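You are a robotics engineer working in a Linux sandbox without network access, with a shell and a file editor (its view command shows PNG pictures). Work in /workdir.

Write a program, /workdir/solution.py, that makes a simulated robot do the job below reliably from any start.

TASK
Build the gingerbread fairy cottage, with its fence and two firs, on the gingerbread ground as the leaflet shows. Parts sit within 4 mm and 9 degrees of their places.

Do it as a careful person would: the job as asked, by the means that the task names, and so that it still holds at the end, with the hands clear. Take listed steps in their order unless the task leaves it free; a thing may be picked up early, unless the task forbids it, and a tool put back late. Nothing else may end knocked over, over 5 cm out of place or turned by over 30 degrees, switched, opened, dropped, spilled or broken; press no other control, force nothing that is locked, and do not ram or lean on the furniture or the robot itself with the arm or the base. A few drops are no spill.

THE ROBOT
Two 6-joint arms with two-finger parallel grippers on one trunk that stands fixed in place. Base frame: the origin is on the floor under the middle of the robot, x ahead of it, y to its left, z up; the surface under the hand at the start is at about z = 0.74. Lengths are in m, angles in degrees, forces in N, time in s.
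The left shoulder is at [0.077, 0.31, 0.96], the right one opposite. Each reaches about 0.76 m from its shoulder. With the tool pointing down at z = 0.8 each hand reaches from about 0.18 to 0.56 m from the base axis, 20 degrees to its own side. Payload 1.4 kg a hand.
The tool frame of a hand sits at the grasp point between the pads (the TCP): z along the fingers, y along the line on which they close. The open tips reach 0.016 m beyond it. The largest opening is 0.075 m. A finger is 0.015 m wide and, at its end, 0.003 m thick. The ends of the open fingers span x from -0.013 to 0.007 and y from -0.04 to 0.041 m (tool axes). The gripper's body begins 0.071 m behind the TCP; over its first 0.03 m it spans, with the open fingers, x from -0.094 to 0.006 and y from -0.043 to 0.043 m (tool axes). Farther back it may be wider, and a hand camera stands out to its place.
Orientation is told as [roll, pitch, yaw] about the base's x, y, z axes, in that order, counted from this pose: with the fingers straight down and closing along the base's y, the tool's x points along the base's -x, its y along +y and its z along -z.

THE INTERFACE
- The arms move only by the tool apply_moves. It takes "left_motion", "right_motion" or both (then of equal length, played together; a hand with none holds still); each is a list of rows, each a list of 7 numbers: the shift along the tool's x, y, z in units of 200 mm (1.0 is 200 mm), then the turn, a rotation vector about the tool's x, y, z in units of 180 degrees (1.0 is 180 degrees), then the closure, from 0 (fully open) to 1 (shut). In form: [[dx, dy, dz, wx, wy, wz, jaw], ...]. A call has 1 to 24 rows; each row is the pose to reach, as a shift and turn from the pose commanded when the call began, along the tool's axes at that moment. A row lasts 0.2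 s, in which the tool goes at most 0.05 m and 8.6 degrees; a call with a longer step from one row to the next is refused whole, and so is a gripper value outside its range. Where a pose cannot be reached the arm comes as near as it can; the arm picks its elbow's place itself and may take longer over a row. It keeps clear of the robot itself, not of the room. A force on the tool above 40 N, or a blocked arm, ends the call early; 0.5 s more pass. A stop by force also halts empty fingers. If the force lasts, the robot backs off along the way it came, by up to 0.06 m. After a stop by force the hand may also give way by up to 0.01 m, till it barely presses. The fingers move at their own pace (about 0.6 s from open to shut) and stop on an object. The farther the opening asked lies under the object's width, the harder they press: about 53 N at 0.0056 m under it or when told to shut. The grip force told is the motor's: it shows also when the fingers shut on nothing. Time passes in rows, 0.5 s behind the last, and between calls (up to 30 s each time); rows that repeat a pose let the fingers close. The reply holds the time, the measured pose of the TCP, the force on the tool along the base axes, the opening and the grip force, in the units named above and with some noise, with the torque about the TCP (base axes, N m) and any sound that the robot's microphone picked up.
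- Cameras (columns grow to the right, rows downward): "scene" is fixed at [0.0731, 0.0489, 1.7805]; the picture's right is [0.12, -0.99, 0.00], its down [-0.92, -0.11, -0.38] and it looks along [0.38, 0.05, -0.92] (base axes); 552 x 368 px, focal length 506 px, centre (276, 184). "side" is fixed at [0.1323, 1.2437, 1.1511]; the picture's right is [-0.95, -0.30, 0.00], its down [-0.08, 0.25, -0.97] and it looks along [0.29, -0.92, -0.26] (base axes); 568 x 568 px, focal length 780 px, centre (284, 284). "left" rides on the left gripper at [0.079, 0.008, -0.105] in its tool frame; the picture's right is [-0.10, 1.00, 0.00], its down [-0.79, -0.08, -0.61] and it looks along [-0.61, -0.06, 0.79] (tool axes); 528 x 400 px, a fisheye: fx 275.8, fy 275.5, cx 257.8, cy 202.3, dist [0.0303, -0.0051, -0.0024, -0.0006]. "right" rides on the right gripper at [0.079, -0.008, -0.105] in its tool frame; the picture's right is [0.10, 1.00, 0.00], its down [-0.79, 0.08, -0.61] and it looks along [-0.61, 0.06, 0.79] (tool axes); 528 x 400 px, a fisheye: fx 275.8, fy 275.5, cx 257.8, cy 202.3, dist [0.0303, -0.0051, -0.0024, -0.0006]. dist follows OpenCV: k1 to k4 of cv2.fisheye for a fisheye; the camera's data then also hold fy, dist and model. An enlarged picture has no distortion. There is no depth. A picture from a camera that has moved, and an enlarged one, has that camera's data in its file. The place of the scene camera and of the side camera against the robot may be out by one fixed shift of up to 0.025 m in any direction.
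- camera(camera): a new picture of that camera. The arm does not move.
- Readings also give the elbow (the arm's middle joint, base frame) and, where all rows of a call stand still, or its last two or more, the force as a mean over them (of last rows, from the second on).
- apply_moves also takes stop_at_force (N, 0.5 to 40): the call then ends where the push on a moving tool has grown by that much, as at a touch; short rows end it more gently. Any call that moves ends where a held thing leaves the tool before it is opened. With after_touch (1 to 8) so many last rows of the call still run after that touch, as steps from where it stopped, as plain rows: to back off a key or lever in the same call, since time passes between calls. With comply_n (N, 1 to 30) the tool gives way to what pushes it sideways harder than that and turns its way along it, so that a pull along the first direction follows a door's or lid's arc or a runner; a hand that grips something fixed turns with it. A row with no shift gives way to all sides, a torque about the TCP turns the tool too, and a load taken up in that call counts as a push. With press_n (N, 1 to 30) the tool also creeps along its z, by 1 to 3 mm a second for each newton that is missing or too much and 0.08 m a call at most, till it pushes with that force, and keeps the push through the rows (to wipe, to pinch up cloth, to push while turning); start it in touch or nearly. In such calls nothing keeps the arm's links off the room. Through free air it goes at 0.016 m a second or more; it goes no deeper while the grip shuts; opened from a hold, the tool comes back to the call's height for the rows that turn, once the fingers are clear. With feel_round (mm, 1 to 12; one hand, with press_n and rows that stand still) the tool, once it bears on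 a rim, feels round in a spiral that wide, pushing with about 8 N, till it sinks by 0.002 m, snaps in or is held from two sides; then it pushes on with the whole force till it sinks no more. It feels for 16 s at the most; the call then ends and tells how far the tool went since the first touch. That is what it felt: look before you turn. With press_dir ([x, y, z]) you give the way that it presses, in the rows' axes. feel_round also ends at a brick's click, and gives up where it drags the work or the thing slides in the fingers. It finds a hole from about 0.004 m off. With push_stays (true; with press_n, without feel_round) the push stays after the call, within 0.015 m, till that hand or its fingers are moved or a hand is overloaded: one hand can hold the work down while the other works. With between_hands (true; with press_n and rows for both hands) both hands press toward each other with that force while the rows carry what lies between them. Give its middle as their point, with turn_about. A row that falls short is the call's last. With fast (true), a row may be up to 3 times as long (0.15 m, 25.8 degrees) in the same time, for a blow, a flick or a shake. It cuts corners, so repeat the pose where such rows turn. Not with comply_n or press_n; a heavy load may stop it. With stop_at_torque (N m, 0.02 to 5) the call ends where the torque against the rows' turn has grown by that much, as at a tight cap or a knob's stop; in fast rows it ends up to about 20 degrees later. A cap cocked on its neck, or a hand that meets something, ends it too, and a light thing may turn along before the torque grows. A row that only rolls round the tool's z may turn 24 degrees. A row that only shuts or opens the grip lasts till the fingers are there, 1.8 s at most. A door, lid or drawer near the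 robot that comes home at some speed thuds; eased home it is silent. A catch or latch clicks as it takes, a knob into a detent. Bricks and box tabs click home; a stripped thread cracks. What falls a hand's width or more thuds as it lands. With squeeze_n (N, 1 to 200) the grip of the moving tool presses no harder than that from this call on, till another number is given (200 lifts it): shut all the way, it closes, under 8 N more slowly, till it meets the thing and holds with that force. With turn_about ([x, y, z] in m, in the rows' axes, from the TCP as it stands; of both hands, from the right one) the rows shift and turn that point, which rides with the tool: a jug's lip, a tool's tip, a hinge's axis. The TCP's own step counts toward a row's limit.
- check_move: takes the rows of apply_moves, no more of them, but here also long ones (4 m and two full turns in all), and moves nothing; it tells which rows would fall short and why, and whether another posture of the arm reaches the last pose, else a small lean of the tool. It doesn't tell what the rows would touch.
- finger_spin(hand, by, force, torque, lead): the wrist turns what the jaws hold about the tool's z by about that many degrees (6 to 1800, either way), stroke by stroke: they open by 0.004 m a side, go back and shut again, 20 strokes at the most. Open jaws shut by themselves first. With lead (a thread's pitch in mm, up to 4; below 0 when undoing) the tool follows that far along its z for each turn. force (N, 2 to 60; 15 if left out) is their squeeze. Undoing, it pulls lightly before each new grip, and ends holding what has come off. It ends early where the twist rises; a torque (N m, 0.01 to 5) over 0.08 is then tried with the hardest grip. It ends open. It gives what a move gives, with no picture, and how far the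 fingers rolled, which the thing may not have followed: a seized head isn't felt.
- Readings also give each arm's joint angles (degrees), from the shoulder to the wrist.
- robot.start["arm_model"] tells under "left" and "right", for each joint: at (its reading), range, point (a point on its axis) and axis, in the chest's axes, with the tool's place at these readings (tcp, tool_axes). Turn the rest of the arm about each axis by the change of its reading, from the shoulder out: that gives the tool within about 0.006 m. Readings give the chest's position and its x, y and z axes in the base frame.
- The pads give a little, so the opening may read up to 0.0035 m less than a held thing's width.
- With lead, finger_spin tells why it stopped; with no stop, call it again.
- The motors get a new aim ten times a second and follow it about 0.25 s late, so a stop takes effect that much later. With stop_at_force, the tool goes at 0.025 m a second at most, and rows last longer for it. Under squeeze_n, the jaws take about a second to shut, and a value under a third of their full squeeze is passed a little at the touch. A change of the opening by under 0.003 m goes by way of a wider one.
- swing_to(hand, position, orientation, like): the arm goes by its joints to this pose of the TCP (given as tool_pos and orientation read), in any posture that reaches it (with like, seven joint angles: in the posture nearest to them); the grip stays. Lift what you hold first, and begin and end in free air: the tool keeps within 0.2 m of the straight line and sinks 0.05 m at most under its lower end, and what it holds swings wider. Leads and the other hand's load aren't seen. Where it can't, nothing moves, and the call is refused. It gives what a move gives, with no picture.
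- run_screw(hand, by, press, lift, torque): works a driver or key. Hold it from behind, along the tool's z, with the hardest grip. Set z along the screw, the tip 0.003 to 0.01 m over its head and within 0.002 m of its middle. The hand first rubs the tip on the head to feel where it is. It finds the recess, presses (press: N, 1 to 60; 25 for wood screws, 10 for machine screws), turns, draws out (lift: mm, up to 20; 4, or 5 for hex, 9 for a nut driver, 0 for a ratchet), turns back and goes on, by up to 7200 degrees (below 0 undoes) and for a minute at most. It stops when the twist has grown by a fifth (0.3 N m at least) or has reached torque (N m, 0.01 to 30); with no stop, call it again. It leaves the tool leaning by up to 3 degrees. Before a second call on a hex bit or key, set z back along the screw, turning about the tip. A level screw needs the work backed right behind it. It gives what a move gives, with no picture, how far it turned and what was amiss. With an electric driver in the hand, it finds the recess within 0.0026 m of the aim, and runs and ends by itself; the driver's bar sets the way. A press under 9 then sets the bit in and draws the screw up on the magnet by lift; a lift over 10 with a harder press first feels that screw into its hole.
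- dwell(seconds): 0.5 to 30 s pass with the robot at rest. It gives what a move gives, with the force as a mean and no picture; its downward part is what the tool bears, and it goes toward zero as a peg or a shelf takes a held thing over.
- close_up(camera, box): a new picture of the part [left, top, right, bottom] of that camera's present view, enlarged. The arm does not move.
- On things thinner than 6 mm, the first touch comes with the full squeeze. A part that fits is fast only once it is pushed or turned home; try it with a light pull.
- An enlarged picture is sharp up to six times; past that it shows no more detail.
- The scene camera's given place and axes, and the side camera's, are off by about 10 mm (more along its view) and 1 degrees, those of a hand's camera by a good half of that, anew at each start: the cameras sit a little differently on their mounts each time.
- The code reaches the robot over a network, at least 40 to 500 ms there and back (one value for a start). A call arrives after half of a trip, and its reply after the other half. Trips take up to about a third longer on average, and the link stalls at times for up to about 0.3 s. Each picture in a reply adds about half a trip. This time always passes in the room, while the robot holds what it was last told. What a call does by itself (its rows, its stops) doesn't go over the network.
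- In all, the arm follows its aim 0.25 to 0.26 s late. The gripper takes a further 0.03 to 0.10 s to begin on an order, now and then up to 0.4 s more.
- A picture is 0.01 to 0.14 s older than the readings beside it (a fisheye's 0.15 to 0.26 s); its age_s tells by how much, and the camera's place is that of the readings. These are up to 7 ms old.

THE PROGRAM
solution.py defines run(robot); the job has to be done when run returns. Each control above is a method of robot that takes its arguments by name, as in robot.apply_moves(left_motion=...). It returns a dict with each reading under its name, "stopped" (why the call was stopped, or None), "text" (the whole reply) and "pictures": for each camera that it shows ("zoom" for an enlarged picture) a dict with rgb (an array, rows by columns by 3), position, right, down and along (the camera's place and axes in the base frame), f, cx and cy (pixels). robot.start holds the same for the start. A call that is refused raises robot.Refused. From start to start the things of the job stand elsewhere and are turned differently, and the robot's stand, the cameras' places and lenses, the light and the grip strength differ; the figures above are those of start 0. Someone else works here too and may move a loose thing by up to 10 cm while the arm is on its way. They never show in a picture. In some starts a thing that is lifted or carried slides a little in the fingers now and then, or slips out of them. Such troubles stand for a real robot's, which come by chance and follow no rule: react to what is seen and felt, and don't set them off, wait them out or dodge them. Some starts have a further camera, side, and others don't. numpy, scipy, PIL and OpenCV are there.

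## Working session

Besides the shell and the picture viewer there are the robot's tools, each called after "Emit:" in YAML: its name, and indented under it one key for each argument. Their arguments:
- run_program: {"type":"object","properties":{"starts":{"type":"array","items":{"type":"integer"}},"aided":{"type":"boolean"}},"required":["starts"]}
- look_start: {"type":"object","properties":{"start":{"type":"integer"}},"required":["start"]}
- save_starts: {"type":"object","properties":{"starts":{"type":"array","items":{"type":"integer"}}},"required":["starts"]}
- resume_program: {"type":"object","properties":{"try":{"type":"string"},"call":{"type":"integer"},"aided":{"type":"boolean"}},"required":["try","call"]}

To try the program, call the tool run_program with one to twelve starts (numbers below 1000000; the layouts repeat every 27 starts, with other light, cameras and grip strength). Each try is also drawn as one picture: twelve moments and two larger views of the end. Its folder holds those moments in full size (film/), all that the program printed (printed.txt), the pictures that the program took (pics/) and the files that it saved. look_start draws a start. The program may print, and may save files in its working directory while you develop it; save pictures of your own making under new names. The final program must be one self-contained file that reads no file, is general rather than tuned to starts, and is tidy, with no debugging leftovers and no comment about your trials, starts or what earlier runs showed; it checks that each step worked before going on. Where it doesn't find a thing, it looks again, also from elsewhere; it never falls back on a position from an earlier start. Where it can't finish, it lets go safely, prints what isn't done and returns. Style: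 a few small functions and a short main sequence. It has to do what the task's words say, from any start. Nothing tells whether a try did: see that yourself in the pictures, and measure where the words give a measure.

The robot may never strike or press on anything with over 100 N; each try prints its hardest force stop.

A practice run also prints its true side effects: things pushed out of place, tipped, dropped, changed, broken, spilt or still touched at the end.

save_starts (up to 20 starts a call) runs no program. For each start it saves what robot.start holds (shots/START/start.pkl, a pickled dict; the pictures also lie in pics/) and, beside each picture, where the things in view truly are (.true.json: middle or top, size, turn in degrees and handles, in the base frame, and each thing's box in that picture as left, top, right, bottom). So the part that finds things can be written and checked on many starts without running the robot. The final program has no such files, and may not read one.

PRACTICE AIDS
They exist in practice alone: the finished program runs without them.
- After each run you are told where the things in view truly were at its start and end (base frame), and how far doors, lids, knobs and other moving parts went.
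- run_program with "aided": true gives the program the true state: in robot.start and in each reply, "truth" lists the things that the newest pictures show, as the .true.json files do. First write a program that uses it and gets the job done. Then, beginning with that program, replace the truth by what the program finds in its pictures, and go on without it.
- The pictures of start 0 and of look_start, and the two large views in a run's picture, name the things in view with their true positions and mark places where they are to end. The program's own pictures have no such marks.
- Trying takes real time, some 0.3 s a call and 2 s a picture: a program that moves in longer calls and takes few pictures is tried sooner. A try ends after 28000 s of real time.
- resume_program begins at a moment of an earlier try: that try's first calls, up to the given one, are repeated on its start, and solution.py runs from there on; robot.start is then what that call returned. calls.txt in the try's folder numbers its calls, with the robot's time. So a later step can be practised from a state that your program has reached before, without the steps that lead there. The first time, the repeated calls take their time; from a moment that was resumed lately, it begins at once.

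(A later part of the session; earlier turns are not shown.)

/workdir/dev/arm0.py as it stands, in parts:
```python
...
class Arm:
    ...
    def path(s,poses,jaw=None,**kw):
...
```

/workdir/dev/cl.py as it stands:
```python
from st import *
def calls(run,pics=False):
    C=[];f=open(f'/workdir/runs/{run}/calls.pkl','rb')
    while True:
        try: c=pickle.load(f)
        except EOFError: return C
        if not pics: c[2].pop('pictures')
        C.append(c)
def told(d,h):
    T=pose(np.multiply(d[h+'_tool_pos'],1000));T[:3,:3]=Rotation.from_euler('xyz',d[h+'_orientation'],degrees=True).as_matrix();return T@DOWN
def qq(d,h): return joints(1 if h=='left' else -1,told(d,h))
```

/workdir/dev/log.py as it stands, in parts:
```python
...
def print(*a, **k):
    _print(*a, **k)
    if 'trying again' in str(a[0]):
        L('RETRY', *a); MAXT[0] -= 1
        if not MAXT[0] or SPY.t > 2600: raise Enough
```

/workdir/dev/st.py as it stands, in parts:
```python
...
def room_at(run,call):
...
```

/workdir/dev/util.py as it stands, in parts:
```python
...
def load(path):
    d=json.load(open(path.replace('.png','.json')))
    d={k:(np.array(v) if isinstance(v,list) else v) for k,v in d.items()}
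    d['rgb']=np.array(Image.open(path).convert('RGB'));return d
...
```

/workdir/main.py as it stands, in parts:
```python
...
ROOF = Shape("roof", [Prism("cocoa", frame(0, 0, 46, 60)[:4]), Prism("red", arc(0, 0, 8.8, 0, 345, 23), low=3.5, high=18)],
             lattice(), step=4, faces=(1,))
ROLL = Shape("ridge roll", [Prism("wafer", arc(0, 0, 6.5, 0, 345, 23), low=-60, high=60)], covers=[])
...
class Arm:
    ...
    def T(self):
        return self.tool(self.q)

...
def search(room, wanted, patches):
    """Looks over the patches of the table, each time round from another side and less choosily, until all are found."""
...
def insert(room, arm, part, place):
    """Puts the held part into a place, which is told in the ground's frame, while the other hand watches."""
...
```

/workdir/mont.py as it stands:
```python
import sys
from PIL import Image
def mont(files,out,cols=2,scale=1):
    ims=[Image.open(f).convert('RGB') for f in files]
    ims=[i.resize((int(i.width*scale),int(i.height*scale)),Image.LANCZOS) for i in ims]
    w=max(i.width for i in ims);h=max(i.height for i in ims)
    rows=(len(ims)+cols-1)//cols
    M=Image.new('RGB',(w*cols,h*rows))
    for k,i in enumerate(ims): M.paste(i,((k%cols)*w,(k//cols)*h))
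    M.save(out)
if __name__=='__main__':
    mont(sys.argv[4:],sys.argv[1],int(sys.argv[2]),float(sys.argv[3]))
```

```bash
cd /workdir && cat dev/fake.py; cat lg; ./lg 037_start15 "" 230 | awk '$1>=225 && $1<=292' | cut -c1-230
```

```text
"kinematic stand-in for the robot: checks rows, gives blank pictures"
from dv import *
import os
class Refused(Exception): pass
class Fake:
    Refused=Refused
    def __init__(s,n):
        s.start=pickle.load(open(f'/workdir/shots/{n}/start.pkl','rb'));s.t=0;s.T={};s.w={'left':.075,'right':.075};s.mount={};s.calls=0
        for h in s.w:
            T=pose(np.array(s.start[h+'_tool_pos'])*1e3);T[:3,:3]=Rotation.from_euler('xyz',s.start[h+'_orientation'],degrees=True).as_matrix();s.T[h]=T@DOWN
            s.mount[h]=inv(s.T[h])@camera_pose(s.start['pictures'][h])
    def reply(s):
        r={'t':s.t,'stopped':None};s.calls+=1
        for h in s.w:
            r[h+'_tool_pos']=s.T[h][:3,3]/1e3;r[h+'_orientation']=Rotation.from_matrix((s.T[h]@inv(DOWN))[:3,:3]).as_euler('xyz',degrees=True);r[h+'_width']=s.w[h];r[h+'_contact_force']=[0,0,0];r[h+'_finger_force']=0
        return r
    def swing_to(s,hand,position,orientation): return s.reply()
    def dwell(s,seconds): return s.reply()
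    def camera(s,camera): return {'pictures':{camera:s.start['pictures'][camera]}}
    def apply_moves(s,**kw):
        for h in s.w:
            if h+'_motion' in kw:
                rows=np.array(kw[h+'_motion']);assert 1<=len(rows)<=24
                T=s.T[h]@nudge(np.r_[np.zeros((1,6)),rows[:,:6]]*(200,200,200,180,180,180));g=gap(T[:-1],T[1:])
                assert norm(g[:,:3]).max()<50 and norm(g[:,3:]).max()<8.6,g
                s.T[h]=T[-1];s.w[h]=.075*(1-rows[-1,6]);s.t+=.2*len(rows)+.8
        return s.reply()
    def close_up(s,camera,box):
        C=s.T[camera]@s.mount[camera];s.t+=2.5
        return {'pictures':{'zoom':dict(rgb=np.zeros((528,528,3),np.uint8),f=600,cx=264,cy=264,position=C[:3,3]/1e3,right=C[:3,0],down=C[:3,1],along=C[:3,2])}}

def true_boards(n):
    things={t['name']:t for cam in('scene','side') if os.path.exists(f'/workdir/shots/{n}/pics/000_{cam}.true.json') for t in json.load(open(f'/workdir/shots/{n}/pics/000_{cam}.true.json'))['things'] if 'board' in t['name']}
    if 'marble wafer board' not in things:
        d=[t for t in json.load(open(f'/workdir/shots/{n}/pics/000_scene.true.json'))['things']+json.load(open(f'/workdir/shots/{n}/pics/000_side.true.json'))['things'] if 'fence' in t['name'] or 'cottage door' in t['name']]
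        c=np.mean([t['centre'] for t in d],0);things['w']=dict(centre=(c[0]-.1,c[1]+.01,.744),yaw=-90,size=(.16,.06,.008))
    return np.concatenate([np.zeros((0,3))]+[put(pose(np.array(t['centre'])*1e3)@spin(Z,t['yaw']),grid(np.arange(-.5,.51,.05)*t['size'][0]*1e3,np.arange(-.5,.51,.1)*t['size'][1]*1e3,(4,))) for t in things.values()])
#!/bin/bash
# lg run [from-pattern]
sed -n "/${2:-STATE surveyed}/,\$p" /workdir/runs/$1/log.txt | sed 's/cpu *[0-9]* //; s/  */ /g; s/\[ /[/g; s/ \]/]/g; s/-0\. /0 /g; s/\. / /g' | cut -c1-${3:-150}
 225 602 stroke passed 5.4 sq 30.3/6 load [2.3 -5.7 2.7 -0.4 0.2 0.4] F [2.6, -2.0, -1.1]
 226 604 start_in True [3.3 5.5 1.3 -0.2 0 -0.6] F [-3.9, 1.9, -0.8]
 227 606 push_home True [0.4 0.2 0.4 -0.3 0.1 0.] F [-1.2, -0.1, 2.7]
 229 606 measure True [228, 229] doorway gable [0.53 0.64] moved [-0.2 -0.1 -0.5 0.7 -0.4 -0.] ground [0.81 0.54] moved [0 -0.1 -0.6 0 0 -0.1]
 229 606 seated doorway gable True [0.2 1.2 -0.3 0.4 -0.1 0.]
 229 606 seated doorway gable True [0.2 1.2 -0.3 0.4 -0.1 0.]
 232 613 let_go left 36
 234 613 measure True [233, 234] doorway gable [0.68 0.73] moved [-2.2 0.5 -0.1 -0.3 0.1 0.1] ground [0.81 0.69] moved [-0.7 0.2 0.9 0 0 0.]
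 234 613 seated doorway gable True [-1.3 0.8 -0.3 0.2 0 0.1]
 234 613 TRUE 
 234 613 STATE built doorway gable
 236 617 measure True [236] window gable [0.9] moved [-0.5 2 -0.1 0.5 -0.4 0.1]
 236 617 plan window gable left w31 tips [62.5 61.5 -4.8] z [0 -0.89 -0.45] cost 1.1;
 239 625 measure True [236, 239] window gable [0.89 0.82] moved [2.7 0 0.3 0.1 -0.3 0.]
 242 631 stroke passed 3.1 sq 36.2/0 tool [1.9 1.4 2.4 -0.1 0.1 0.1] F [-2.7, 0.5, -0.9]
 243 634 stroke passed 0.8 sq 36.2/0 tool [1.4 0 0.2 0 -0.1 -0.1] F [-0.8, 0.7, -0.8]
 244 638 clasp 31 -> 30.4 5.6
 249 648 measure True [248, 249] window gable [0.81 0.49] moved [1.5 0.9 -4.3 -0.8 -0.6 -0.3] ground [0.63 0.64] moved [1.2 1 -0.2 -0.1 0 -0.2]
 251 653 stroke passed -0.0 sq 30.3/5 load [0.5 -0.3 1 0 0.2 0.2] F [-0.9, -1.2, 1.2]
 252 655 start_in False [-1.5 13.4 -2.6 0.7 0.2 -1.8] F [-1.9, -0.2, 1.6]
 255 657 measure True [254, 255] window gable [0.77 0.57] moved [0 0.8 0.5 -4.5 0.3 -0.3] ground [0.71 0.59] moved [-0.2 -0.5 0.1 0 0 0.2]
 257 663 stroke passed 0.2 sq 30.3/6 load [-0.2 -0.2 -1.6 0.4 -0.3 0.] F [-0.7, 0.1, 2.8]
 258 664 start_in False [-1.4 13.7 -3.6 0.6 0 -2.] F [-2.3, 2.0, 2.0]
 261 666 measure True [260, 261] window gable [0.77 0.53] moved [0 0.1 0.2 -2.3 0.1 0.2] ground [0.72 0.6] moved [-0.9 -0.4 -0.2 0 0 0.]
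 263 672 stroke passed 0.1 sq 30.3/6 load [0.4 0.2 -0.7 0.3 0.1 -0.2] F [-0.1, 0.8, 2.5]
 264 674 start_in False [-1.5 13.5 -2.7 0.6 0.1 -1.9] F [-0.5, 0.5, 1.7]
 267 676 measure True [266, 267] window gable [0.74 0.54] moved [0 0.6 0.8 -6.2 0.5 -0.2] ground [0.74 0.58] moved [0.2 0 0.3 0 0 -0.]
 269 682 stroke passed 0.2 sq 30.4/6 load [-0.6 -0.2 -1.4 0 0 -0.] F [-1.9, 0.4, 2.6]
 270 683 start_in False [-1.5 13.3 -3.4 0.7 -0.1 -1.5] F [-3.2, 0.7, 1.6]
 273 685 measure True [272, 273] window gable [0.77 0.44] moved [0 0.4 0.3 -6 0.2 -0.1] ground [0.75 0.57] moved [-0.2 -0.1 0 0 0 0.]
 275 691 stroke passed 0.1 sq 30.3/6 load [0.6 -0.4 -1.6 0.3 -0.2 0.3] F [-0.7, 0.1, 2.4]
 276 693 start_in False [-1.9 13.6 -1.8 0.3 0.2 -1.7] F [-3.6, 1.6, 3.0]
 279 695 measure True [278, 279] window gable [0.73 0.38] moved [0 0.6 0.5 -5.3 0.3 -0.2] ground [0.78 0.62] moved [0.2 -0.2 -0.1 0 0 -0.]
 281 701 stroke passed 0.1 sq 30.4/6 load [-1.3 0.2 -2.3 0.6 0 -0.2] F [-0.9, 1.1, 3.4]
 282 702 start_in False [-2.8 14 0.3 0.3 -0.1 -2.1] F [-2.0, 0.6, 1.7]
 285 704 measure True [284, 285] window gable [0.76 0.33] moved [0 0.6 -0.1 -6 -0.1 -0.2] ground [0.78 0.56] moved [-0.1 0.1 0.1 0 0 -0.1]
 287 711 stroke passed 0.0 sq 30.3/6 load [-0.8 0.2 -0.3 -0.1 0 -0.2] F [-1.4, 1.2, 3.6]
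 288 713 start_in False [-3.3 14.2 -2.9 0.3 0.1 -2.1] F [-1.1, 0.0, 1.8]
 289 715 carry_in TROUBLE the window gable does not go in
 289 715 RETRY the window gable does not go in; trying again
 291 719 measure True [291] ground [0.64] moved [-1.4 -0.5 0.1 0 -0.1 0.1]
 291 719 plan window gable left w31 tips [61.3 58.9 -3.8] z [0.02 -0.53 -0.85] cost 11.4; right w7 tips [-18.1 80.1 0.] z [0.74 -0.67 0.] cost 5.8;
```

```bash
cd /workdir && cat > dev/t90.py <<'E'
import glob,re,collections
res=collections.defaultdict(list)
for f in sorted(glob.glob('/workdir/runs/03[567]_*/log.txt')):
    cur=None
    for l in open(f):
        m=re.search(r' plan (.*?) (left|right) w(\d+)',l)
        if m: cur=(m[1],re.findall(r' w(\d+)',l)[-1]);res[cur].append([f.split('/')[3][-2:]+':'])
        m=re.search(r'start_in (True|False)',l)
        if m and cur: res[cur][-1].append(m[1][0])
        m=re.search(r'push_home (True|False)',l)
        if m and cur: res[cur][-1].append('+' if m[1]=='True' else '-')
for k,v in res.items():
    if any(len(x)>1 for x in v): print(k,' '.join(''.join(x) for x in v))
E
python3 dev/t90.py; ./lg 037_start19 "" 200 | awk '$1>=282 && $1<=330' | grep -v "measure" | cut -c1-200;  ./lg 037_start19 "" 200 | awk '$1>=282 && $1<=330' | grep "measure" | cut -c1-110
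```

```text
('doorway gable ', '31') 27:T+ 29:T+ 30:T+T+FFFFF 33:T+ 34:T+ 35: 35: 35:T+ 36:T+ 37:T+ 14:T+ 15:T+ 16: 16:T+ 17:T+ 18:T+ 19: 19:T+ 20:T+ 56:T+
('window gable ', '31') 27:T+ 29:T+ 30:T+ 33:T+ 34: 34:T+ 35: 35:T+T+ 36:T+ 37:T+ 14: 15:FFFFFFF 16:T+ 17:T+ 18:FT+ 19:FFFFFFT+ 20:T+ 56:T+
('wall ', '7') 27:T+ 27:T+ 29:T+ 29:T+ 30:T+ 30:T+ 33:T+ 33:T+ 34:T+ 34:T+ 35:T+ 35:T+ 36: 36:T+ 36:T+ 37:T+ 37:T+ 15:T 15: 15: 15: 15: 15: 15: 15: 15: 16:T+ 16:T+ 17:T-T+ 17:T+ 18:T+ 18:T+ 19:T+ 19:T+ 20:T+ 20:T+ 56:T+ 56:T+
('fence ', '7') 27:T+ 29:T+ 30:T-FT+ 33:FT+ 34:FFT+ 35:FT+ 36:T+ 37:T+ 16:T+ 17:T+ 18:FT+ 19:FFFT+ 20:T+ 56:FFFFFT+
('door ', '7') 27: 27: 27: 27: 27: 27: 27: 27: 27: 27: 27: 27: 27: 27: 27: 27: 27: 27: 27: 27: 27: 27: 27: 27: 27: 27:FT+ 29: 29: 29:T+ 30: 30:T+ 33:FT+ 34:FT+ 35:FT+ 36: 36:T+ 37:FFFFFFF 37: 37: 37: 37: 37:FFFT+ 16:FFFFT+ 17:T+ 18: 18: 18: 18: 18: 18: 18: 18: 18: 18: 18: 18: 18: 18: 18: 18: 18: 18: 18: 18: 18: 19: 19: 19: 19:FT+ 20:T+ 56: 56: 56:T+
('door ', '30') 27: 27: 27:T+ 27: 27: 27: 27: 27: 27: 27: 27: 27: 27: 27: 27: 27: 27: 27: 27: 29: 29: 29:T+ 18: 18: 18: 18: 18: 18: 18: 18: 18: 18: 19: 19: 19:T+ 56: 56: 56:T+
('forked fir half ', '38') 27:T+ 27:T+ 29:T+ 29:T+ 30: 30: 30:FFT+ 30:T+ 30:T+ 33:T+ 33:T+ 34:T+ 34:FT+ 35:T+ 35:T+ 36:T+ 36:T+ 37:FT+ 37:T+ 16:FT+ 16:T+ 17:T+ 17:T+
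('pointed fir half ', '38') 27: 27: 27:T+ 27:T+ 27:T+ 29: 29: 29: 29:T+ 29: 29:T+ 29: 29:T+ 30: 30:T+ 33: 33: 33: 33: 33: 33: 33: 33: 33: 33: 33: 33: 33: 33: 33: 34:T+ 34:T+ 35:T+ 35:T+ 36:T+ 37:T+ 37:T-T+ 16:T+ 16:T+ 17:T+ 17:T+
('doorway gable ', '7') 30:T+
('pointed fir half ', '7') 30: 30:T+ 30:T+ 33: 33: 33: 33: 33: 33: 33: 33: 33: 33: 33: 33: 33: 33: 33: 33: 33: 33: 33: 33: 36:T-T-T-T-T-T-T- 36: 36: 36: 36: 36: 36: 36:T+
('door ', '8') 37:FFFFFFF 37: 37:T+
('window gable ', '7') 15:T+
('wall ', '8') 15:T-T-T-T-T-T-
 282 713 clasp 31 -> 29.9 7.9
 289 728 stroke passed -0.3 sq 29.9/8 load [0.6 0.1 0.2 0 0 0.2] F [0.9, 0.2, 2.7]
 290 730 start_in False [-1.9 13.6 -1.9 0.2 0 -1.5] F [-3.2, 1.7, 1.0]
 295 738 stroke passed 0.3 sq 29.9/8 load [0.8 -0.5 0.6 -0.2 0.3 0.2] F [-0.4, 1.3, 2.8]
 296 740 start_in False [-2 13.6 -2 0.2 0 -2.] F [-2.3, 0.9, 1.6]
 301 747 stroke passed -0.2 sq 29.9/8 load [0.5 0.1 0.2 0.1 -0.1 0.1] F [-0.9, 0.3, 3.0]
 302 749 start_in False [-1.8 13.8 -1.3 0.3 0.1 -1.9] F [-2.0, 1.3, 1.6]
 307 757 stroke passed -0.1 sq 29.9/8 load [-0.1 0.3 -1.4 0.3 0 -0.2] F [2.7, -0.6, 2.5]
 308 758 start_in False [-2.2 14 -1.8 0.3 0.1 -1.9] F [-3.3, 1.5, 0.9]
 313 766 stroke passed -0.1 sq 29.9/8 load [-0.2 0.1 0.5 0.1 0 0.] F [-1.3, 0.3, 1.3]
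 314 768 start_in False [-2.5 13.8 -0.9 0.1 -0.1 -1.9] F [-5.4, 1.7, 2.4]
 319 776 stroke passed 0.1 sq 29.9/8 load [-0.5 -0.1 0.7 0 0.4 0.] F [-0.8, 0.8, 2.4]
 320 778 start_in False [-3.2 14.3 0.5 0.3 -0.2 -1.8] F [2.6, -0.9, -0.2]
 325 785 stroke passed 5.7 sq 29.9/8 load [2.1 -5.9 2.3 -0.4 0.2 0.3] F [0.6, 0.0, 1.3]
 326 787 start_in True [4 4.9 -0.1 -0.7 -0.1 -0.7] F [-4.5, 1.1, 0.7]
 327 790 push_home True [0.8 0.3 -1.7 -0.3 -0.2 0.3] F [-1.2, 1.4, 2.6]
 329 790 seated window gable True [0.7 1.7 -2.4 -1.9 -0.1 0.2]
 329 790 seated window gable True [0.7 1.7 -2.4 -1.9 -0.1 0.2]
 287 723 measure True [286, 287] window gable [0.81 0.66] moved [3.6 1.4 -1.5 1.9 0.1 -0.2] ground [0.6 0.63] 
 293 732 measure True [292, 293] window gable [0.79 0.61] moved [0 0.5 0.8 -4.2 0.7 -0.2] ground [0.7 0.68] mo
 299 741 measure True [298, 299] window gable [0.82 0.62] moved [0 0.1 0.2 -4.2 0 0.2] ground [0.68 0.67] move
 305 751 measure True [304, 305] window gable [0.83 0.59] moved [0 0.1 0.1 -4 0.1 0.] ground [0.75 0.63] moved
 311 760 measure True [310, 311] window gable [0.83 0.53] moved [0.1 0.1 0.3 -3.6 0.3 -0.] ground [0.78 0.63] 
 317 770 measure True [316, 317] window gable [0.77 0.45] moved [0 0.1 0.2 -3.3 -0.1 -0.1] ground [0.76 0.57] 
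 323 779 measure True [322, 323] window gable [0.86 0.34] moved [0 0.3 -0.2 -3.4 -0.1 0.1] ground [0.83 0.58] 
 329 790 measure True [328, 329] window gable [0.85 0.28] moved [0.5 0.8 0.8 -1.6 0.2 -0.2] ground [0.72 0.38]
```

```bash
cd /workdir && ./lg 037_start20 "STATE surveyed" 170 | grep -v "measure\|stroke\|seated\|let_go\| pose " | head -60; ls runs/037_start20 runs/037_start20/film | head -50 | tr '\n' ' '
```

```text
 103 213 STATE surveyed
 103 213 pull [-79 -60 0.] [414 25.1] 8
 112 264 clasp 12 -> 10.3 5.6
 139 314 tow TROUBLE the left arm was stopped: left hand out of reach, approached as far as the arm can
 139 314 RETRY the left arm was stopped: left hand out of reach, approached as far as the arm can; trying again
 141 316 pull [0 0 0.] [356.1 -13.9] 8
 141 316 STATE drawn
 143 342 plan doorway gable left w31 tips [-62.5 60.1 3.4] z [0 -0.95 0.31] cost 0.7;
 151 362 clasp 31 -> 29.7 6.5
 159 379 start_in True [-2.2 6.9 -1.2 0.2 0.2 0.8] F [-1.8, 2.3, -1.0]
 160 381 push_home True [0 0.4 -0.3 0.1 -0.3 0.2] F [-0.2, -0.3, 3.4]
 167 387 TRUE 
 167 387 STATE built doorway gable
 169 393 plan window gable left w31 tips [62.5 60.1 3.4] z [0 -0.95 0.31] cost 0.7;
 177 412 clasp 31 -> 29.7 6.8
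 185 429 start_in True [2.5 4.4 -0.7 0 0 -0.8] F [4.4, -2.0, -1.1]
 186 431 push_home True [-0.2 0.4 -0.2 0.2 0.2 -0.3] F [2.1, -1.1, 5.2]
 193 438 TRUE 
 193 438 STATE built window gable
 197 446 STATE checked doorway gable
 201 453 STATE checked window gable
 203 457 plan wall left w7 tips [-0.8 43.3 0.] z [0.28 -0.96 0.] cost 6.9;
 210 474 clasp 7 -> 5.5 6.8
 217 489 start_in True [-1.5 73.7 0.6 -0.1 -0.1 -0.1] F [0.8, 0.6, 0.2]
 224 506 push_home True [-0.9 -0.8 -0.1 -0.1 0.1 -0.3] F [-0.6, 1.8, 4.4]
 236 522 TRUE 
 242 535 STATE built wall
 246 542 STATE checked doorway gable
 250 548 STATE checked window gable
 252 552 plan wall left w7 tips [-0.8 43.3 0.] z [0.28 -0.96 0.] cost 6.6;
 259 569 clasp 7 -> 6.0 7.2
 266 583 start_in True [-0.7 75.3 0.7 -0.1 0 -0.3] F [0.0, 0.0, 0.0]
 272 598 push_home True [0.6 -0.4 0.1 0.1 0 0.2] F [-0.2, -0.3, 3.8]
 282 612 TRUE 
 282 612 STATE built wall
 284 615 plan fence right w7 tips [-1.1 25.6 0.] z [-0.14 -0.99 0.] cost 4.9;
 291 635 clasp 7 -> 6.2 7.7
 299 653 start_in True [1.1 8.2 -0.2 0 0 -1.5] F [-1.7, -1.3, 1.0]
 300 656 push_home True [-0.8 0.5 -0.8 0.1 0.1 -0.6] F [0.1, 0.4, 1.7]
 308 664 TRUE 
 308 664 STATE built fence
 310 668 plan door right w7 tips [6.8 26.8 0.] z [-0.28 -0.96 0.] cost 7.3;
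 317 690 clasp 7 -> 6.5 11.4
 326 712 start_in True [1.6 7.6 -0.2 0.2 0.3 -3.] F [0.1, -0.1, -1.3]
 327 715 push_home True [-0.1 0.8 -0.4 0.2 0 -0.1] F [-1.9, -1.2, 4.3]
 335 722 TRUE 
 335 722 STATE built door
 339 733 STATE checked doorway gable
 343 742 STATE checked window gable
 345 746 plan roof left w18 tips [0.7 -1.2 8.] z [0.2 -0.35 -0.91] cost 2.7;
 353 770 clasp 18 -> 17.1 6.0
 360 784 lay_on True [-0.3 -0.1 0.3 -0.1 0 -0.] F [1.4, -0.2, 3.0]
 368 791 TRUE 
 368 791 STATE built roof
 372 800 STATE checked roof
 378 812 plan roof left w18 tips [1.2 0 9.1] z [0.54 0 -0.84] cost 1.7;
 381 819 approach TROUBLE the roof has moved
 381 819 carry_in TROUBLE the roof has moved
 381 819 RETRY the roof has moved; trying again
 385 828 plan roof left w18 tips [1.2 0 9.1] z [0.54 0 -0.84] cost 1.8;
runs/037_start20: calls.pkl calls.txt film film.png log.txt meas.pkl pics printed.txt solution.py state103.pkl state141.pkl state167.pkl state193.pkl state197.pkl state201.pkl state242.pkl state246.pkl state250.pkl state282.pkl state308.pkl state33.pkl state335.pkl state339.pkl state343.pkl state368.pkl state372.pkl state501.pkl state505.pkl  runs/037_start20/film: 00_0s.png 01_61s.png 02_128s.png 03_206s.png 04_381s.png 05_590s.png 06_957s.png 07_1181s.png 08_1458s.png 09_1798s.png 10_2218s.png 11_2606s.png 
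```

```bash
cd /workdir && ./lg 037_start20 "STATE surveyed" 200 | awk '($1>=103 && $1<=141) || ($1>=378 && $1<=470)' | grep -v "RETRY\|carry_in TR" | cut -c1-150 | head -75; python3 mont.py v/a.png 2 0.8 runs/037_start20/film/03_206s.png runs/037_start20/film/04_381s.png runs/037_start20/film/05_590s.png runs/037_start20/film/06_957s.png
```

```text
 103 213 STATE surveyed
 103 213 pull [-79 -60 0.] [414 25.1] 8
 105 245 measure True [105] ridge roll [0.79] moved [0.9 -0.1 -0.8 0.4 -0.4 0.]
 108 254 measure True [105, 108] ridge roll [0.8 0.79] moved [-0.8 -1 0.2 -0.4 0.1 -0.]
 111 260 stroke passed 0.8 sq 24.6/0 tool [0.5 -0.1 0.8 -0.2 0 0.2] F [-0.4, -0.2, -0.1]
 112 264 clasp 12 -> 10.3 5.6
 119 278 let_go right 50
 121 282 measure True [121] ground [0.91] moved [-0.5 0.2 -0.1 0 0.1 0.1]
 124 290 measure True [121, 124] ground [0.91 0.68] moved [-0.1 0.6 -1.2 0 0 0.1]
 127 297 stroke passed 0.5 sq 75.2/0 tool [1 0.2 0.5 0 0 0.] F [-0.2, 0.8, 0.4]
 139 314 tow TROUBLE the left arm was stopped: left hand out of reach, approached as far as the arm can
 141 316 measure True [141] ground [0.61] moved [2.8 2.8 1.1 -0.1 0 -0.1]
 141 316 pull [0 0 0.] [356.1 -13.9] 8
 141 316 STATE drawn
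 378 812 measure True [378, 376, 374] roof [0.34 0.34 0.31] moved [-3.6 30.8 -4.9 0.5 8.1 3.1]
 378 812 plan roof left w18 tips [1.2 0 9.1] z [0.54 0 -0.84] cost 1.7;
 381 819 measure True [378, 376, 374, 381] roof [0.45 0.47 0.45 0.47] moved [1.2 25.3 0.8 0 0 -0.]
 381 819 approach TROUBLE the roof has moved
 383 824 measure True [383] ground [0.57] moved [0.3 2.2 0.8 0.1 -0.1 0.1]
 385 828 measure True [385] roof [0.46] moved [1.1 -0.5 -0.5 -0.6 0.1 -0.1]
 385 828 plan roof left w18 tips [1.2 0 9.1] z [0.54 0 -0.84] cost 1.8;
 388 835 measure True [385, 388] roof [0.45 0.43] moved [-2.6 -0.2 1 0 0.3 0.2]
 391 842 stroke passed 2.6 sq 30.2/0 tool [0 0.1 2.6 -0.1 0.3 -0.1] F [-3.4, -4.2, 0.3]
 395 851 clasp 18 -> 23.6 0.1
 399 857 let_go left 30
 401 861 measure True [401] ground [0.61] moved [0.2 -0.9 -0.1 -0.1 0 0.1]
 403 865 measure True [403] roof [0.45] moved [2.3 1.7 -0.2 0.2 -0.4 -0.3]
 403 865 plan roof left w18 tips [1.2 0.3 9.1] z [0.53 0.14 -0.84] cost 3.2;
 406 872 measure True [403, 406] roof [0.45 0.48] moved [-1.6 -0.8 -0.6 0 0.3 0.3]
 409 878 stroke passed 0.9 sq 30.0/0 tool [-0.1 0.3 0.9 -0.1 0.1 -0.1] F [0.1, -0.1, 0.1]
 413 888 clasp 18 -> 24.4 0.1
 417 894 let_go left 30
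 419 898 measure True [419] ground [0.64] moved [-0.7 -0.7 -1.3 0.1 0 -1.1]
 421 903 measure True [421] roof [0.46] moved [1 0.9 -0.5 0.1 -0.3 -0.2]
 421 903 plan roof left w18 tips [1.1 0.6 9.1] z [0.47 0.27 -0.84] cost 2.5;
 424 911 measure True [421, 424] roof [0.47 0.5] moved [0.3 -0.8 0.2 0 0.4 0.2]
 427 918 stroke passed 2.2 sq 30.7/0 tool [-0.7 0.8 2.2 0 -0.2 0.2] F [0.5, 0.4, 0.7]
 431 928 clasp 18 -> 24.3 0.0
 435 933 let_go left 30
 437 937 measure True [437] ground [0.59] moved [-1.9 1.8 -0.8 -0.2 0.1 0.6]
 439 941 measure True [439] roof [0.48] moved [-0.6 3.7 -1.2 0.9 -0.7 -0.6]
 439 941 plan roof left w18 tips [-1.2 -0.3 9.1] z [-0.53 -0.14 -0.84] cost 3.4;
 442 951 measure True [439, 442] roof [0.48 0.44] moved [1.3 0.6 -0.7 -0.4 -0.2 0.1]
 445 957 stroke passed 2.2 sq 30.3/0 tool [-0.7 -0.6 2.2 0.3 0 0.2] F [-1.0, -0.3, 0.5]
 449 966 clasp 18 -> 24.1 0.1
 453 972 let_go left 30
 455 976 measure True [455] ground [0.68] moved [2 -0.3 1.1 0 -0.1 0.2]
 457 981 measure True [457] roof [0.44] moved [-5 2.5 0 -0.1 0.4 0.3]
 457 981 plan roof left w18 tips [-1.2 0 9.1] z [-0.54 0 -0.84] cost 2.3;
 460 989 measure True [457, 460] roof [0.44 0.45] moved [-0.1 0.7 -0.1 0 -0.1 -0.1]
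 463 996 stroke passed -7.9 sq 30.5/0 tool [6 7.6 -7.9 -1.5 1.9 -0.6] F [-1.2, -2.3, 6.2]
 464 999 stroke passed 0.2 sq 30.5/0 tool [-4.5 -5.5 0.2 1.1 -1.2 0.5] F [0.4, -1.1, 2.3]
 465 1002 stroke passed 1.4 sq 30.5/0 tool [-1.6 -1.6 1.4 0.1 -0.4 0.2] F [0.7, -0.7, -0.4]
 469 1011 clasp 18 -> 24.4 0.1
```

View /workdir/v/a.png

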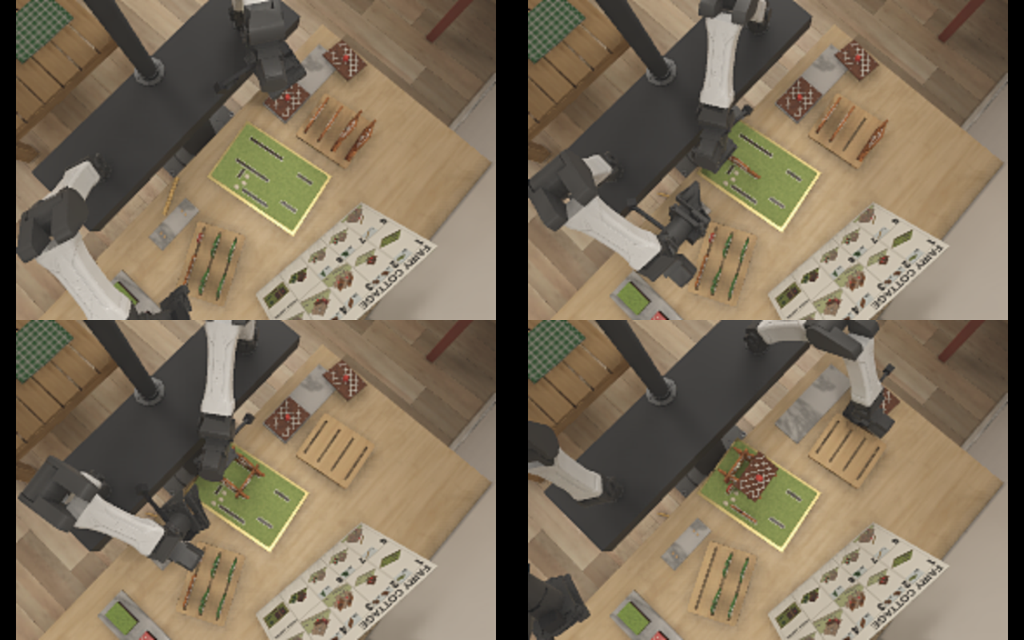

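```bash
cd /workdir/dev && cat > t91.py <<'E'
from cl import *
C=calls('037_start20')
for n in range(110,123):
    d=C[n][2]
    if 'right_tool_pos' in d: print(n,C[n][0],np.array(d['right_tool_pos'])*1e3,d['right_orientation'],d['right_width'],d['right_finger_force'],[k for k in d if 'sound' in k or 'heard' in k], [l for l in d['text'].split('\n') if 'sound' in l or 'hear' in l])
for n,c in enumerate(C):
    t=[l for l in c[2].get('text','').split('\n') if 'sound' in l or 'hear' in l or 'thud' in l]
    if t: print(n,c[2].get('t'),t)
room=room_at('037_start20',103);print(room.table,[ (p.shape.name,p.centre) for p in room.parts if p.shape in (ROLL,ROOF)], room.boards.min(0),room.boards.max(0))
room=room_at('037_start20',141);print([ (p.shape.name,p.centre,p.T[:3,2]) for p in room.parts if p.shape in (ROLL,)])
E
python3 t91.py; cd ..; python3 - <<'E'
import json
for cam in ('scene',):
    for t in json.load(open(f'shots/20/pics/000_{cam}.true.json'))['things']: print(t['name'],t.get('centre') or t.get('top'),t['size'],t.get('yaw'))
E
```

```text
110 apply_moves [ 231.9 -232.6  775.3] [0.8, 16.4, -64.0] 0.0246 0.0 [] []
111 apply_moves [ 228.7 -227.9  761.5] [0.8, 16.9, -64.2] 0.0246 0.1 [] []
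112 apply_moves [ 227.9 -226.8  760.5] [0.4, 17.2, -64.1] 0.0103 5.6 [] []
113 apply_moves [ 225.6 -226.7  793.7] [0.1, 17.3, -64.2] 0.0103 5.4 [] []
114 apply_moves [ 224.2 -291.7  817.4] [-40.7, 8.4, -109.1] 0.0103 5.5 [] []
115 apply_moves [ 222.2 -291.5  768.8] [-41.0, 8.4, -109.2] 0.0103 6.0 [] []
116 apply_moves [ 222.2 -291.9  768.8] [-40.9, 8.5, -109.2] 0.0103 5.7 [] []
117 apply_moves [ 221.7 -291.6  768.8] [-41.0, 8.5, -109.2] 0.0163 0.1 ['heard'] ['heard: thud']
118 apply_moves [ 214.9 -289.5  776.7] [-43.5, 8.5, -109.4] 0.0501 0.0 [] []
119 apply_moves [ 241.3 -302.1  794.2] [-41.2, 8.5, -109.3] 0.0505 0.0 [] []
120 apply_moves [ 299.6 -183.1  975.8] [41.6, 16.1, -36.0] 0.0505 0.0 [] []
122 apply_moves [ 264.3 -468.  1106.6] [-12.8, -21.3, -2.7] 0.0505 0.1 [] []
117 275.2 ['heard: thud']
(array([ 201.3, -381. ]), array([571.4, 525.7])) [('roof', array([287.1, 250.4, 758.8])), ('roof', array([337.6, 478.1, 758.5])), ('ridge roll', array([ 229.2, -224.7,  748. ]))] [ 237.3 -344.9  748. ] [333.3 391.1 769.8]
[('ridge roll', array([ 214. , -289.2,  755.7]), array([ 0.2,  1. , -0.1]))]
gingerbread ground [0.414, 0.021, 0.751] [0.32, 0.22, 0.022] 8.0
doorway gable [0.498, 0.273, 0.811] [0.156, 0.007, 0.13] -83.0
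window gable [0.548, 0.279, 0.811] [0.156, 0.007, 0.13] -83.0
cottage door [0.387, -0.252, 0.775] [0.03, 0.007, 0.058] -65.0
cottage fence [0.429, -0.34, 0.771] [0.09, 0.007, 0.05] -65.0
cottage wall [0.394, 0.259, 0.776] [0.116, 0.007, 0.06] -83.0
forked fir half [0.437, -0.24, 0.788] [0.072, 0.007, 0.084] -65.0
pointed fir half [0.482, -0.218, 0.792] [0.072, 0.007, 0.092] -65.0
cottage wall [0.444, 0.266, 0.776] [0.116, 0.007, 0.06] -83.0
forked fir half [0.481, -0.334, 0.788] [0.072, 0.007, 0.084] -65.0
pointed fir half [0.526, -0.312, 0.792] [0.072, 0.007, 0.092] -65.0
cottage roof [0.338, 0.473, 0.759] [0.092, 0.12, 0.025] -96.0
cottage roof [0.288, 0.245, 0.76] [0.092, 0.12, 0.025] 0.0
wafer ridge roll [0.231, -0.227, 0.746] [0.013, 0.12, 0.013] 25.0
marble roof board [0.288, 0.32, 0.744] [0.28, 0.1, 0.008] -90.0
moss brownie [0.338, -0.53, 0.758] [0.05, 0.085, 0.02] -90.0
```

```bash
cd /workdir && ls runs/037_start20/pics | sed -n '55,135p' | grep png | tr '\n' ' '; python3 - <<'E'
import sys;sys.path.insert(0,'/workdir/dev')
import os;os.chdir('/workdir/dev')
from cl import *
import cv2
C=calls('037_start20',True)
ims=[cv2.resize(pic(C[n])['rgb'],(420,420)) for n in (378,385,388,403,406,460)]
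cv2.imwrite('/workdir/v/a.png',np.vstack([np.hstack(ims[:3]),np.hstack(ims[3:])])[...,::-1])
E
```

```text
070_zoom.png 072_zoom.png 075_zoom.png 077_zoom.png 080_zoom.png 082_zoom.png 085_zoom.png 087_zoom.png 089_zoom.png 092_zoom.png 094_zoom.png 096_zoom.png 099_zoom.png 1000_zoom.png 1002_zoom.png 1004_zoom.png 1006_zoom.png 1008_zoom.png 1010_zoom.png 1012_zoom.png 1014_zoom.png 1016_zoom.png 1018_zoom.png 101_zoom.png 1020_zoom.png 1022_zoom.png 1024_zoom.png 1026_zoom.png 1028_zoom.png 1030_zoom.png 1032_zoom.png 1034_zoom.png 1036_zoom.png 1038_zoom.png 103_zoom.png 1040_zoom.png 1042_zoom.png 1044_zoom.png 1046_zoom.png 1048_zoom.png 
```

View /workdir/v/a.png

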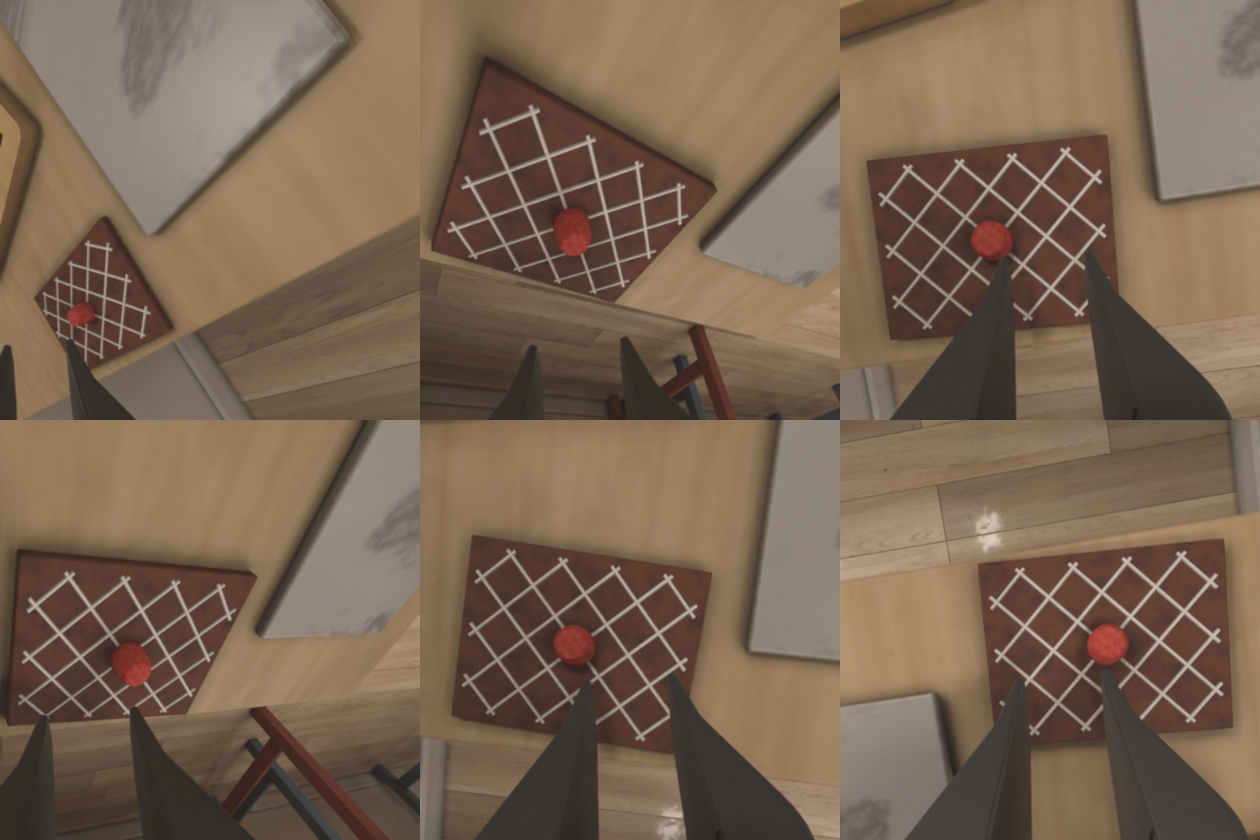

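```bash
cd /workdir && cat src/65_find.py; grep -n "def best_pose" -A22 src/30_vision.py src/60_look.py | cut -d- -f3- ; grep -n "def seek" -A26 src/30_vision.py | cut -d- -f2-
```

```text
# ---------------------------------------------------------------- finding and measuring the parts

PATCHES = [(560, 400), (330, 500), (330, 250), (540, -230), (330, -130), (560, -30), (560, 170), (330, -380), (560, -450)]


def masked(room, views, but=()):
    for view in views:
        view.blockers = view.hands + room.blockers(but)
    return views


def rests(shape, fallen=False):
    """The ways in which a loose thing rests: lying on the table, a board or the lawn, standing in a rack, or as it fell."""
    if shape is GROUND:
        return np.array([shift(z=LAWN)])
    if shape is ROLL:
        poses = [shift(z=z + 6.5) @ UPRIGHT for z in (TABLE, TABLE + 8, LAWN)]
    else:
        poses = [shift(z=z + 3.5) for z in (TABLE, TABLE + 8, LAWN)] + [shift(z=RACKED) @ UPRIGHT] * (0 if shape is ROOF else 4)
    if not fallen:
        return np.array(poses)
    tilted = spin(X, RANDOM.uniform(0, 70, 700) + 90 * (shape is ROLL)) @ spin(Z, RANDOM.uniform(0, 360, 700))
    tilted[:, 2, 3] = RANDOM.choice((TABLE, RACK), 700) - put(tilted, shape.cloud)[..., 2].min(1)
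    return np.r_[poses * 70, tilted]


def best_pose(shape, poses, views):
    """The best pose bred from the given ones, with its rating and its agreement."""
    if not len(poses):
        return None, 0, 0
    poses, ratings = seek(shape, poses, np.full(6, 3.0), views)
    (T,), agreement = fit([(shape, poses[0], [4] * 6, FIRM)], views, reaches=(4, 3, 2, 1.5, 1))
    return T, ratings[0], agreement.mean()


def overlaps(room, shape, T):
    """Whether a pose fills the same space as a part that is known."""
    return any(np.mean(part.shape.distance(put(inv(part.T) @ T, shape.cloud)) < 1) > 0.15 for part in room.known())


def identify(room, arm, wanted, lead, overview):
    """Looks closer at a lead, and notes which of the wanted parts it is. Tells if it is any."""
    rivals = {part.shape: part for part in wanted if part.T is None and part.shape.colour == lead.shape.colour}
    views, radius = [overview], lead.shape.radius + 35
    for least in 0.45, 0.42, 0.38:
        vantage(room, arm, [lead], lead.centre, radius, [view.T[:3, 3] for view in views[-1:]])
        views, results = masked(room, [views[-1], snap(room, arm, lead.centre, radius)]), []
        for shape, part in rivals.items():
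            poses = guesses(views[-1], shape, rests(shape, room.handled))
            poses = np.r_[poses[norm(put(poses, shape.middle[None])[:, 0] - lead.centre) < 50], [lead.T] * 20]
            T, rating, agreement = best_pose(shape, poses, views)
            results.append((rating * (not overlaps(room, shape, T)), agreement, part, T))
        rating, agreement, part, T = max(results, key=lambda result: result[0] * result[1])
        if rating * agreement > least and agreement > 0.4:
            room.found(part, T)
            return True
        if rating < 0.7:
            break
        lead = Part(part.shape, T)
    return False


def follow_leads(room, arm, wanted, overview, least):
    """Looks closer at whatever in the overview resembles a wanted part with at least that rating and agreement."""
    for shape in dict.fromkeys(part.shape for part in wanted):
        mistaken = []
        while any(part.T is None and part.shape is shape for part in wanted) and len(mistaken) < 3:
            overview.blockers = overview.hands + room.blockers() + mistaken
            T, *merits = best_pose(shape, guesses(overview, shape, rests(shape, room.handled)), [overview])
            if np.any(np.less(merits, least)):
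                break
            if not identify(room, arm, wanted, Part(shape, T), overview):
                mistaken.append((shape, T))


def search(room, wanted, patches):
    """Looks over the patches of the table, each time round from another side and less choosily, until all are found."""
    for heading, least in (0, (0.8, 0.3)), (60, (0.7, 0.15)), (-60, (0.6, 0)):
        for x, y in patches:
            arm = room.free_arm(y)
            with contextlib.suppress(Trouble):
                follow_leads(room, arm, wanted, overlook(room, arm, np.array([x, y, LAWN]), 200, heading), least)
            if all(part.T is not None for part in wanted):
                return
    raise Trouble("not to be found: " + ", ".join(part.shape.name for part in wanted if part.T is None))


def level(T):
    """The pose of the ground, made to lie flat on the table."""
    return shift(T[0, 3], T[1, 3], LAWN) @ spin(Z, np.degrees(np.arctan2(T[1, 0], T[0, 0])))


def doubt(part):
    """How far a part may be from where it is presumed, along and about its own axes."""
    return (6, 6, 2, 0.12, 0.12, 3) if part.shape is GROUND else (6, 6, 6, 4, 4, 4)


def seek_nearby(part, views):
    """A fresh guess at a part's pose. The icing round the ground's slots also fits one line off, so that is tried as well."""
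    middle, spread = pose(part.shape.middle), (25, 25, 2, 1, 1, 4) if part.shape is GROUND else 9
    about = part.T @ middle @ nudge(RANDOM.normal(size=(20000, 6)) * spread) @ inv(middle)
    T = seek(part.shape, about, np.full(6, 3.0), views)[0][0]
    if part.shape is not GROUND:
        return T
    rivals = [level(T), *level(part.T) @ pose(grid((0, 12, -12), (0, 12, -12), (0,)))]
    return max(rivals, key=lambda T: fit([(GROUND, T, doubt(part), FIRM)], views, reaches=(5, 4, 3, 2, 1))[1].sum())


def measure(room, parts, views):
    """Fits the parts, with the ground last, to the views as the last camera sees them. Tells if all agree.

    What agrees poorly is sought anew nearby. The ground has to agree well for that, as its like slots half fit one another.
    """
    poses, views = [level(part.T) if part is room.ground else part.T for part in parts], masked(room, views, but=parts)
    results = []
    for again in True, False:
        fitted, agreement = fit([(part.shape, T, doubt(part), part.squash) for part, T in zip(parts, poses)], views)
        second, best = np.sort(agreement)[:, -2:].T[[0, -1]]
        if min(best) > (0.4 if len(views) < 3 else 0.32) and min(second) > 0.2:
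            results.append((agreement.sum(), fitted))
        doubted = (best < [0.62 if part is room.ground else 0.4 for part in parts]) | (second < 0.2)
        if not (again and doubted.any()):
            break
        poses = [seek_nearby(part, views) if poor else T for part, T, poor in zip(parts, poses, doubted)]
    for part, T in zip(parts[::-1], max(results, key=lambda result: result[0])[1][::-1]) if results else ():
        room.found(part, T)
    return bool(results)


def scene(room, part):
    """The middle and the radius of a ball that takes in a part over its place, and enough of the ground."""
    lower = 45 * (part.shape is ROLL)
    return (part.centre + put(room.ground.T @ part.place, part.shape.middle[None])[0]) / 2 - lower * Z, part.shape.radius + 46 + lower


def examine(room, arm, parts, views, least=1, wanted=lambda: True):
    """Measures the parts in at least so many views; the arm adds pictures from new places until they show what is wanted."""
    while not (len(views) >= least and measure(room, parts, views) and wanted()):
        if len(views) == least + 2:
            return False
        target, radius = scene(room, parts[0]) if len(parts) > 1 else (parts[0].centre, parts[0].shape.radius + 23)
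        vantage(room, arm, parts, target, radius, [view.T[:3, 3] for view in views])
        views.insert(0, snap(room, arm, target, radius))
    return True


def locate_ground(room):
    """Measures the ground, and looks for it if it has been moved. Gives the views that show it."""
    arm, views = room.free_arm(room.ground.T[1, 3]), []
    if examine(room, arm, [room.ground], views):
        return views
    for heading in 0, 60, -60, 30, -30:
        view = overlook(room, arm, room.ground.T[:3, 3], 240, heading)
        seen = sight_ground(room, view, None)
        if seen is not None:
            room.found(room.ground, view.T @ seen)
            return [view]
    raise Trouble("the ground is not to be found")


def search_again(room, part):
    """Searches for a part that is not where it was, and for the loose ones round it, which may have gone with it."""
    spot = part.centre[:2]
    last = {other: other.T for other in room.known() if other is part or
            not other.built and not room.holder(other) and norm(other.centre[:2] - spot) < 190}
    for other in last:
        other.T = None
    with contextlib.suppress(Trouble):
        patches = sorted([tuple(spot)] + PATCHES, key=lambda patch: norm(patch - spot))
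        search(room, list(last), patches[:2] if part.built else patches)
    missing = [other for other in last if other.T is None]
    for other in missing:
        other.T = last[other]
    if part in missing:
        raise Trouble(f"the {part.shape.name} is not to be found")


def locate(room, part):
    """Measures a part that no hand holds, with the ground if it stands on it. Gives the views that show it."""
    for again in False, True:
        if again:
            search_again(room, part)
        on_ground = norm(part.centre - put(room.ground.T @ part.place, part.shape.middle[None])[0]) < 35
        parts, views = [part] + [room.ground] * bool(on_ground), []
        arm = room.free_arm(part.centre[1])
        if examine(room, arm, parts, views, least=len(parts)):
            if on_ground and not seated(room, part):  # a second opinion, before a hand is laid on the cottage
                examine(room, arm, parts, views, least=len(views) + 1)
            return views
    raise Trouble(f"the {part.shape.name} cannot be made out")


def marble(room, spot):
    """Points on the marble boards round a spot of the table; they are bluer than the wood, and about as bright."""
    view = overlook(room, room.free_arm(spot[1]), spot, 200, 0)
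    points = spot + grid(range(-70, 151, 8), range(-170, 171, 8), (0,))
    layers = sample(cv2.GaussianBlur(view.layers, (0, 0), 3), view.pixels(put(inv(view.T), points))[None])[0]
    shown = (layers[:, 2] > np.percentile(layers[:, 2], 70) - 0.2) & in_sight(view.T[:3, 3], points, view.hands + room.blockers())
    warmth = layers[shown, :2].sum(1)
    return points[shown][warmth < np.percentile(warmth, 70) - 0.24]


def points_on(parts):
    return np.concatenate([put(part.T, thin(part.shape.cloud, 60)) for part in parts] + [np.zeros((0, 3))])


def survey(room):
    """Finds all the parts, and notes the racks, the boards and how far the table is sure to reach."""
    search(room, room.parts, PATCHES)
    room.fence_off_leaflet()
    everything = points_on([room.ground, *room.parts])[:, :2]
    room.table = everything.min(0), everything.max(0)
    room.racks = points_on(part for part in room.parts if part.shape not in (ROOF, ROLL))
    room.boards = points_on(part for part in room.parts if part.shape in (ROOF, ROLL) and not part.on_table)
    for side in 1, -1:
        with contextlib.suppress(Trouble):
            room.boards = np.r_[room.boards, marble(room, np.array([room.table[0][0] + 90, room.ground.T[1, 3] + 200 * side, TABLE + 8]))]
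    room.handled = True
217:def seek(shape, poses, spread, views):
    """The best few poses that can be bred from the given ones, varied by spread along their own axes."""
    sharp = [hints(view, shape) for view in views]
    for blur, rounds in (3, ((7, 1500, 0), (2, 200, 1), (2, 100, 0.6))), (1, ((1, 60, 0.5), (1, 30, 0.3), (1, 6, 0.15))):
        maps = [cv2.GaussianBlur(image, (0, 0), blur * scale) for image, scale in sharp]
        for every, keep, scale in rounds:
            if scale:
                changes = nudge(RANDOM.normal(size=(1500 // len(poses) + 1, len(poses), 6)) * spread * scale)
                poses = np.r_[poses, (poses @ changes).reshape(-1, 4, 4)]
            poses = poses[np.argsort(-rating(shape, poses, views, maps, every))]
            cells = np.round(put(poses, shape.middle[None])[:, 0] / 12)
            _, firsts = np.unique(cells, axis=0, return_index=True)
            poses = poses[np.union1d(np.sort(firsts)[:keep // 2], np.arange(min(keep // 2, len(poses))))]
    return poses, rating(shape, poses, views, maps, 1)
```

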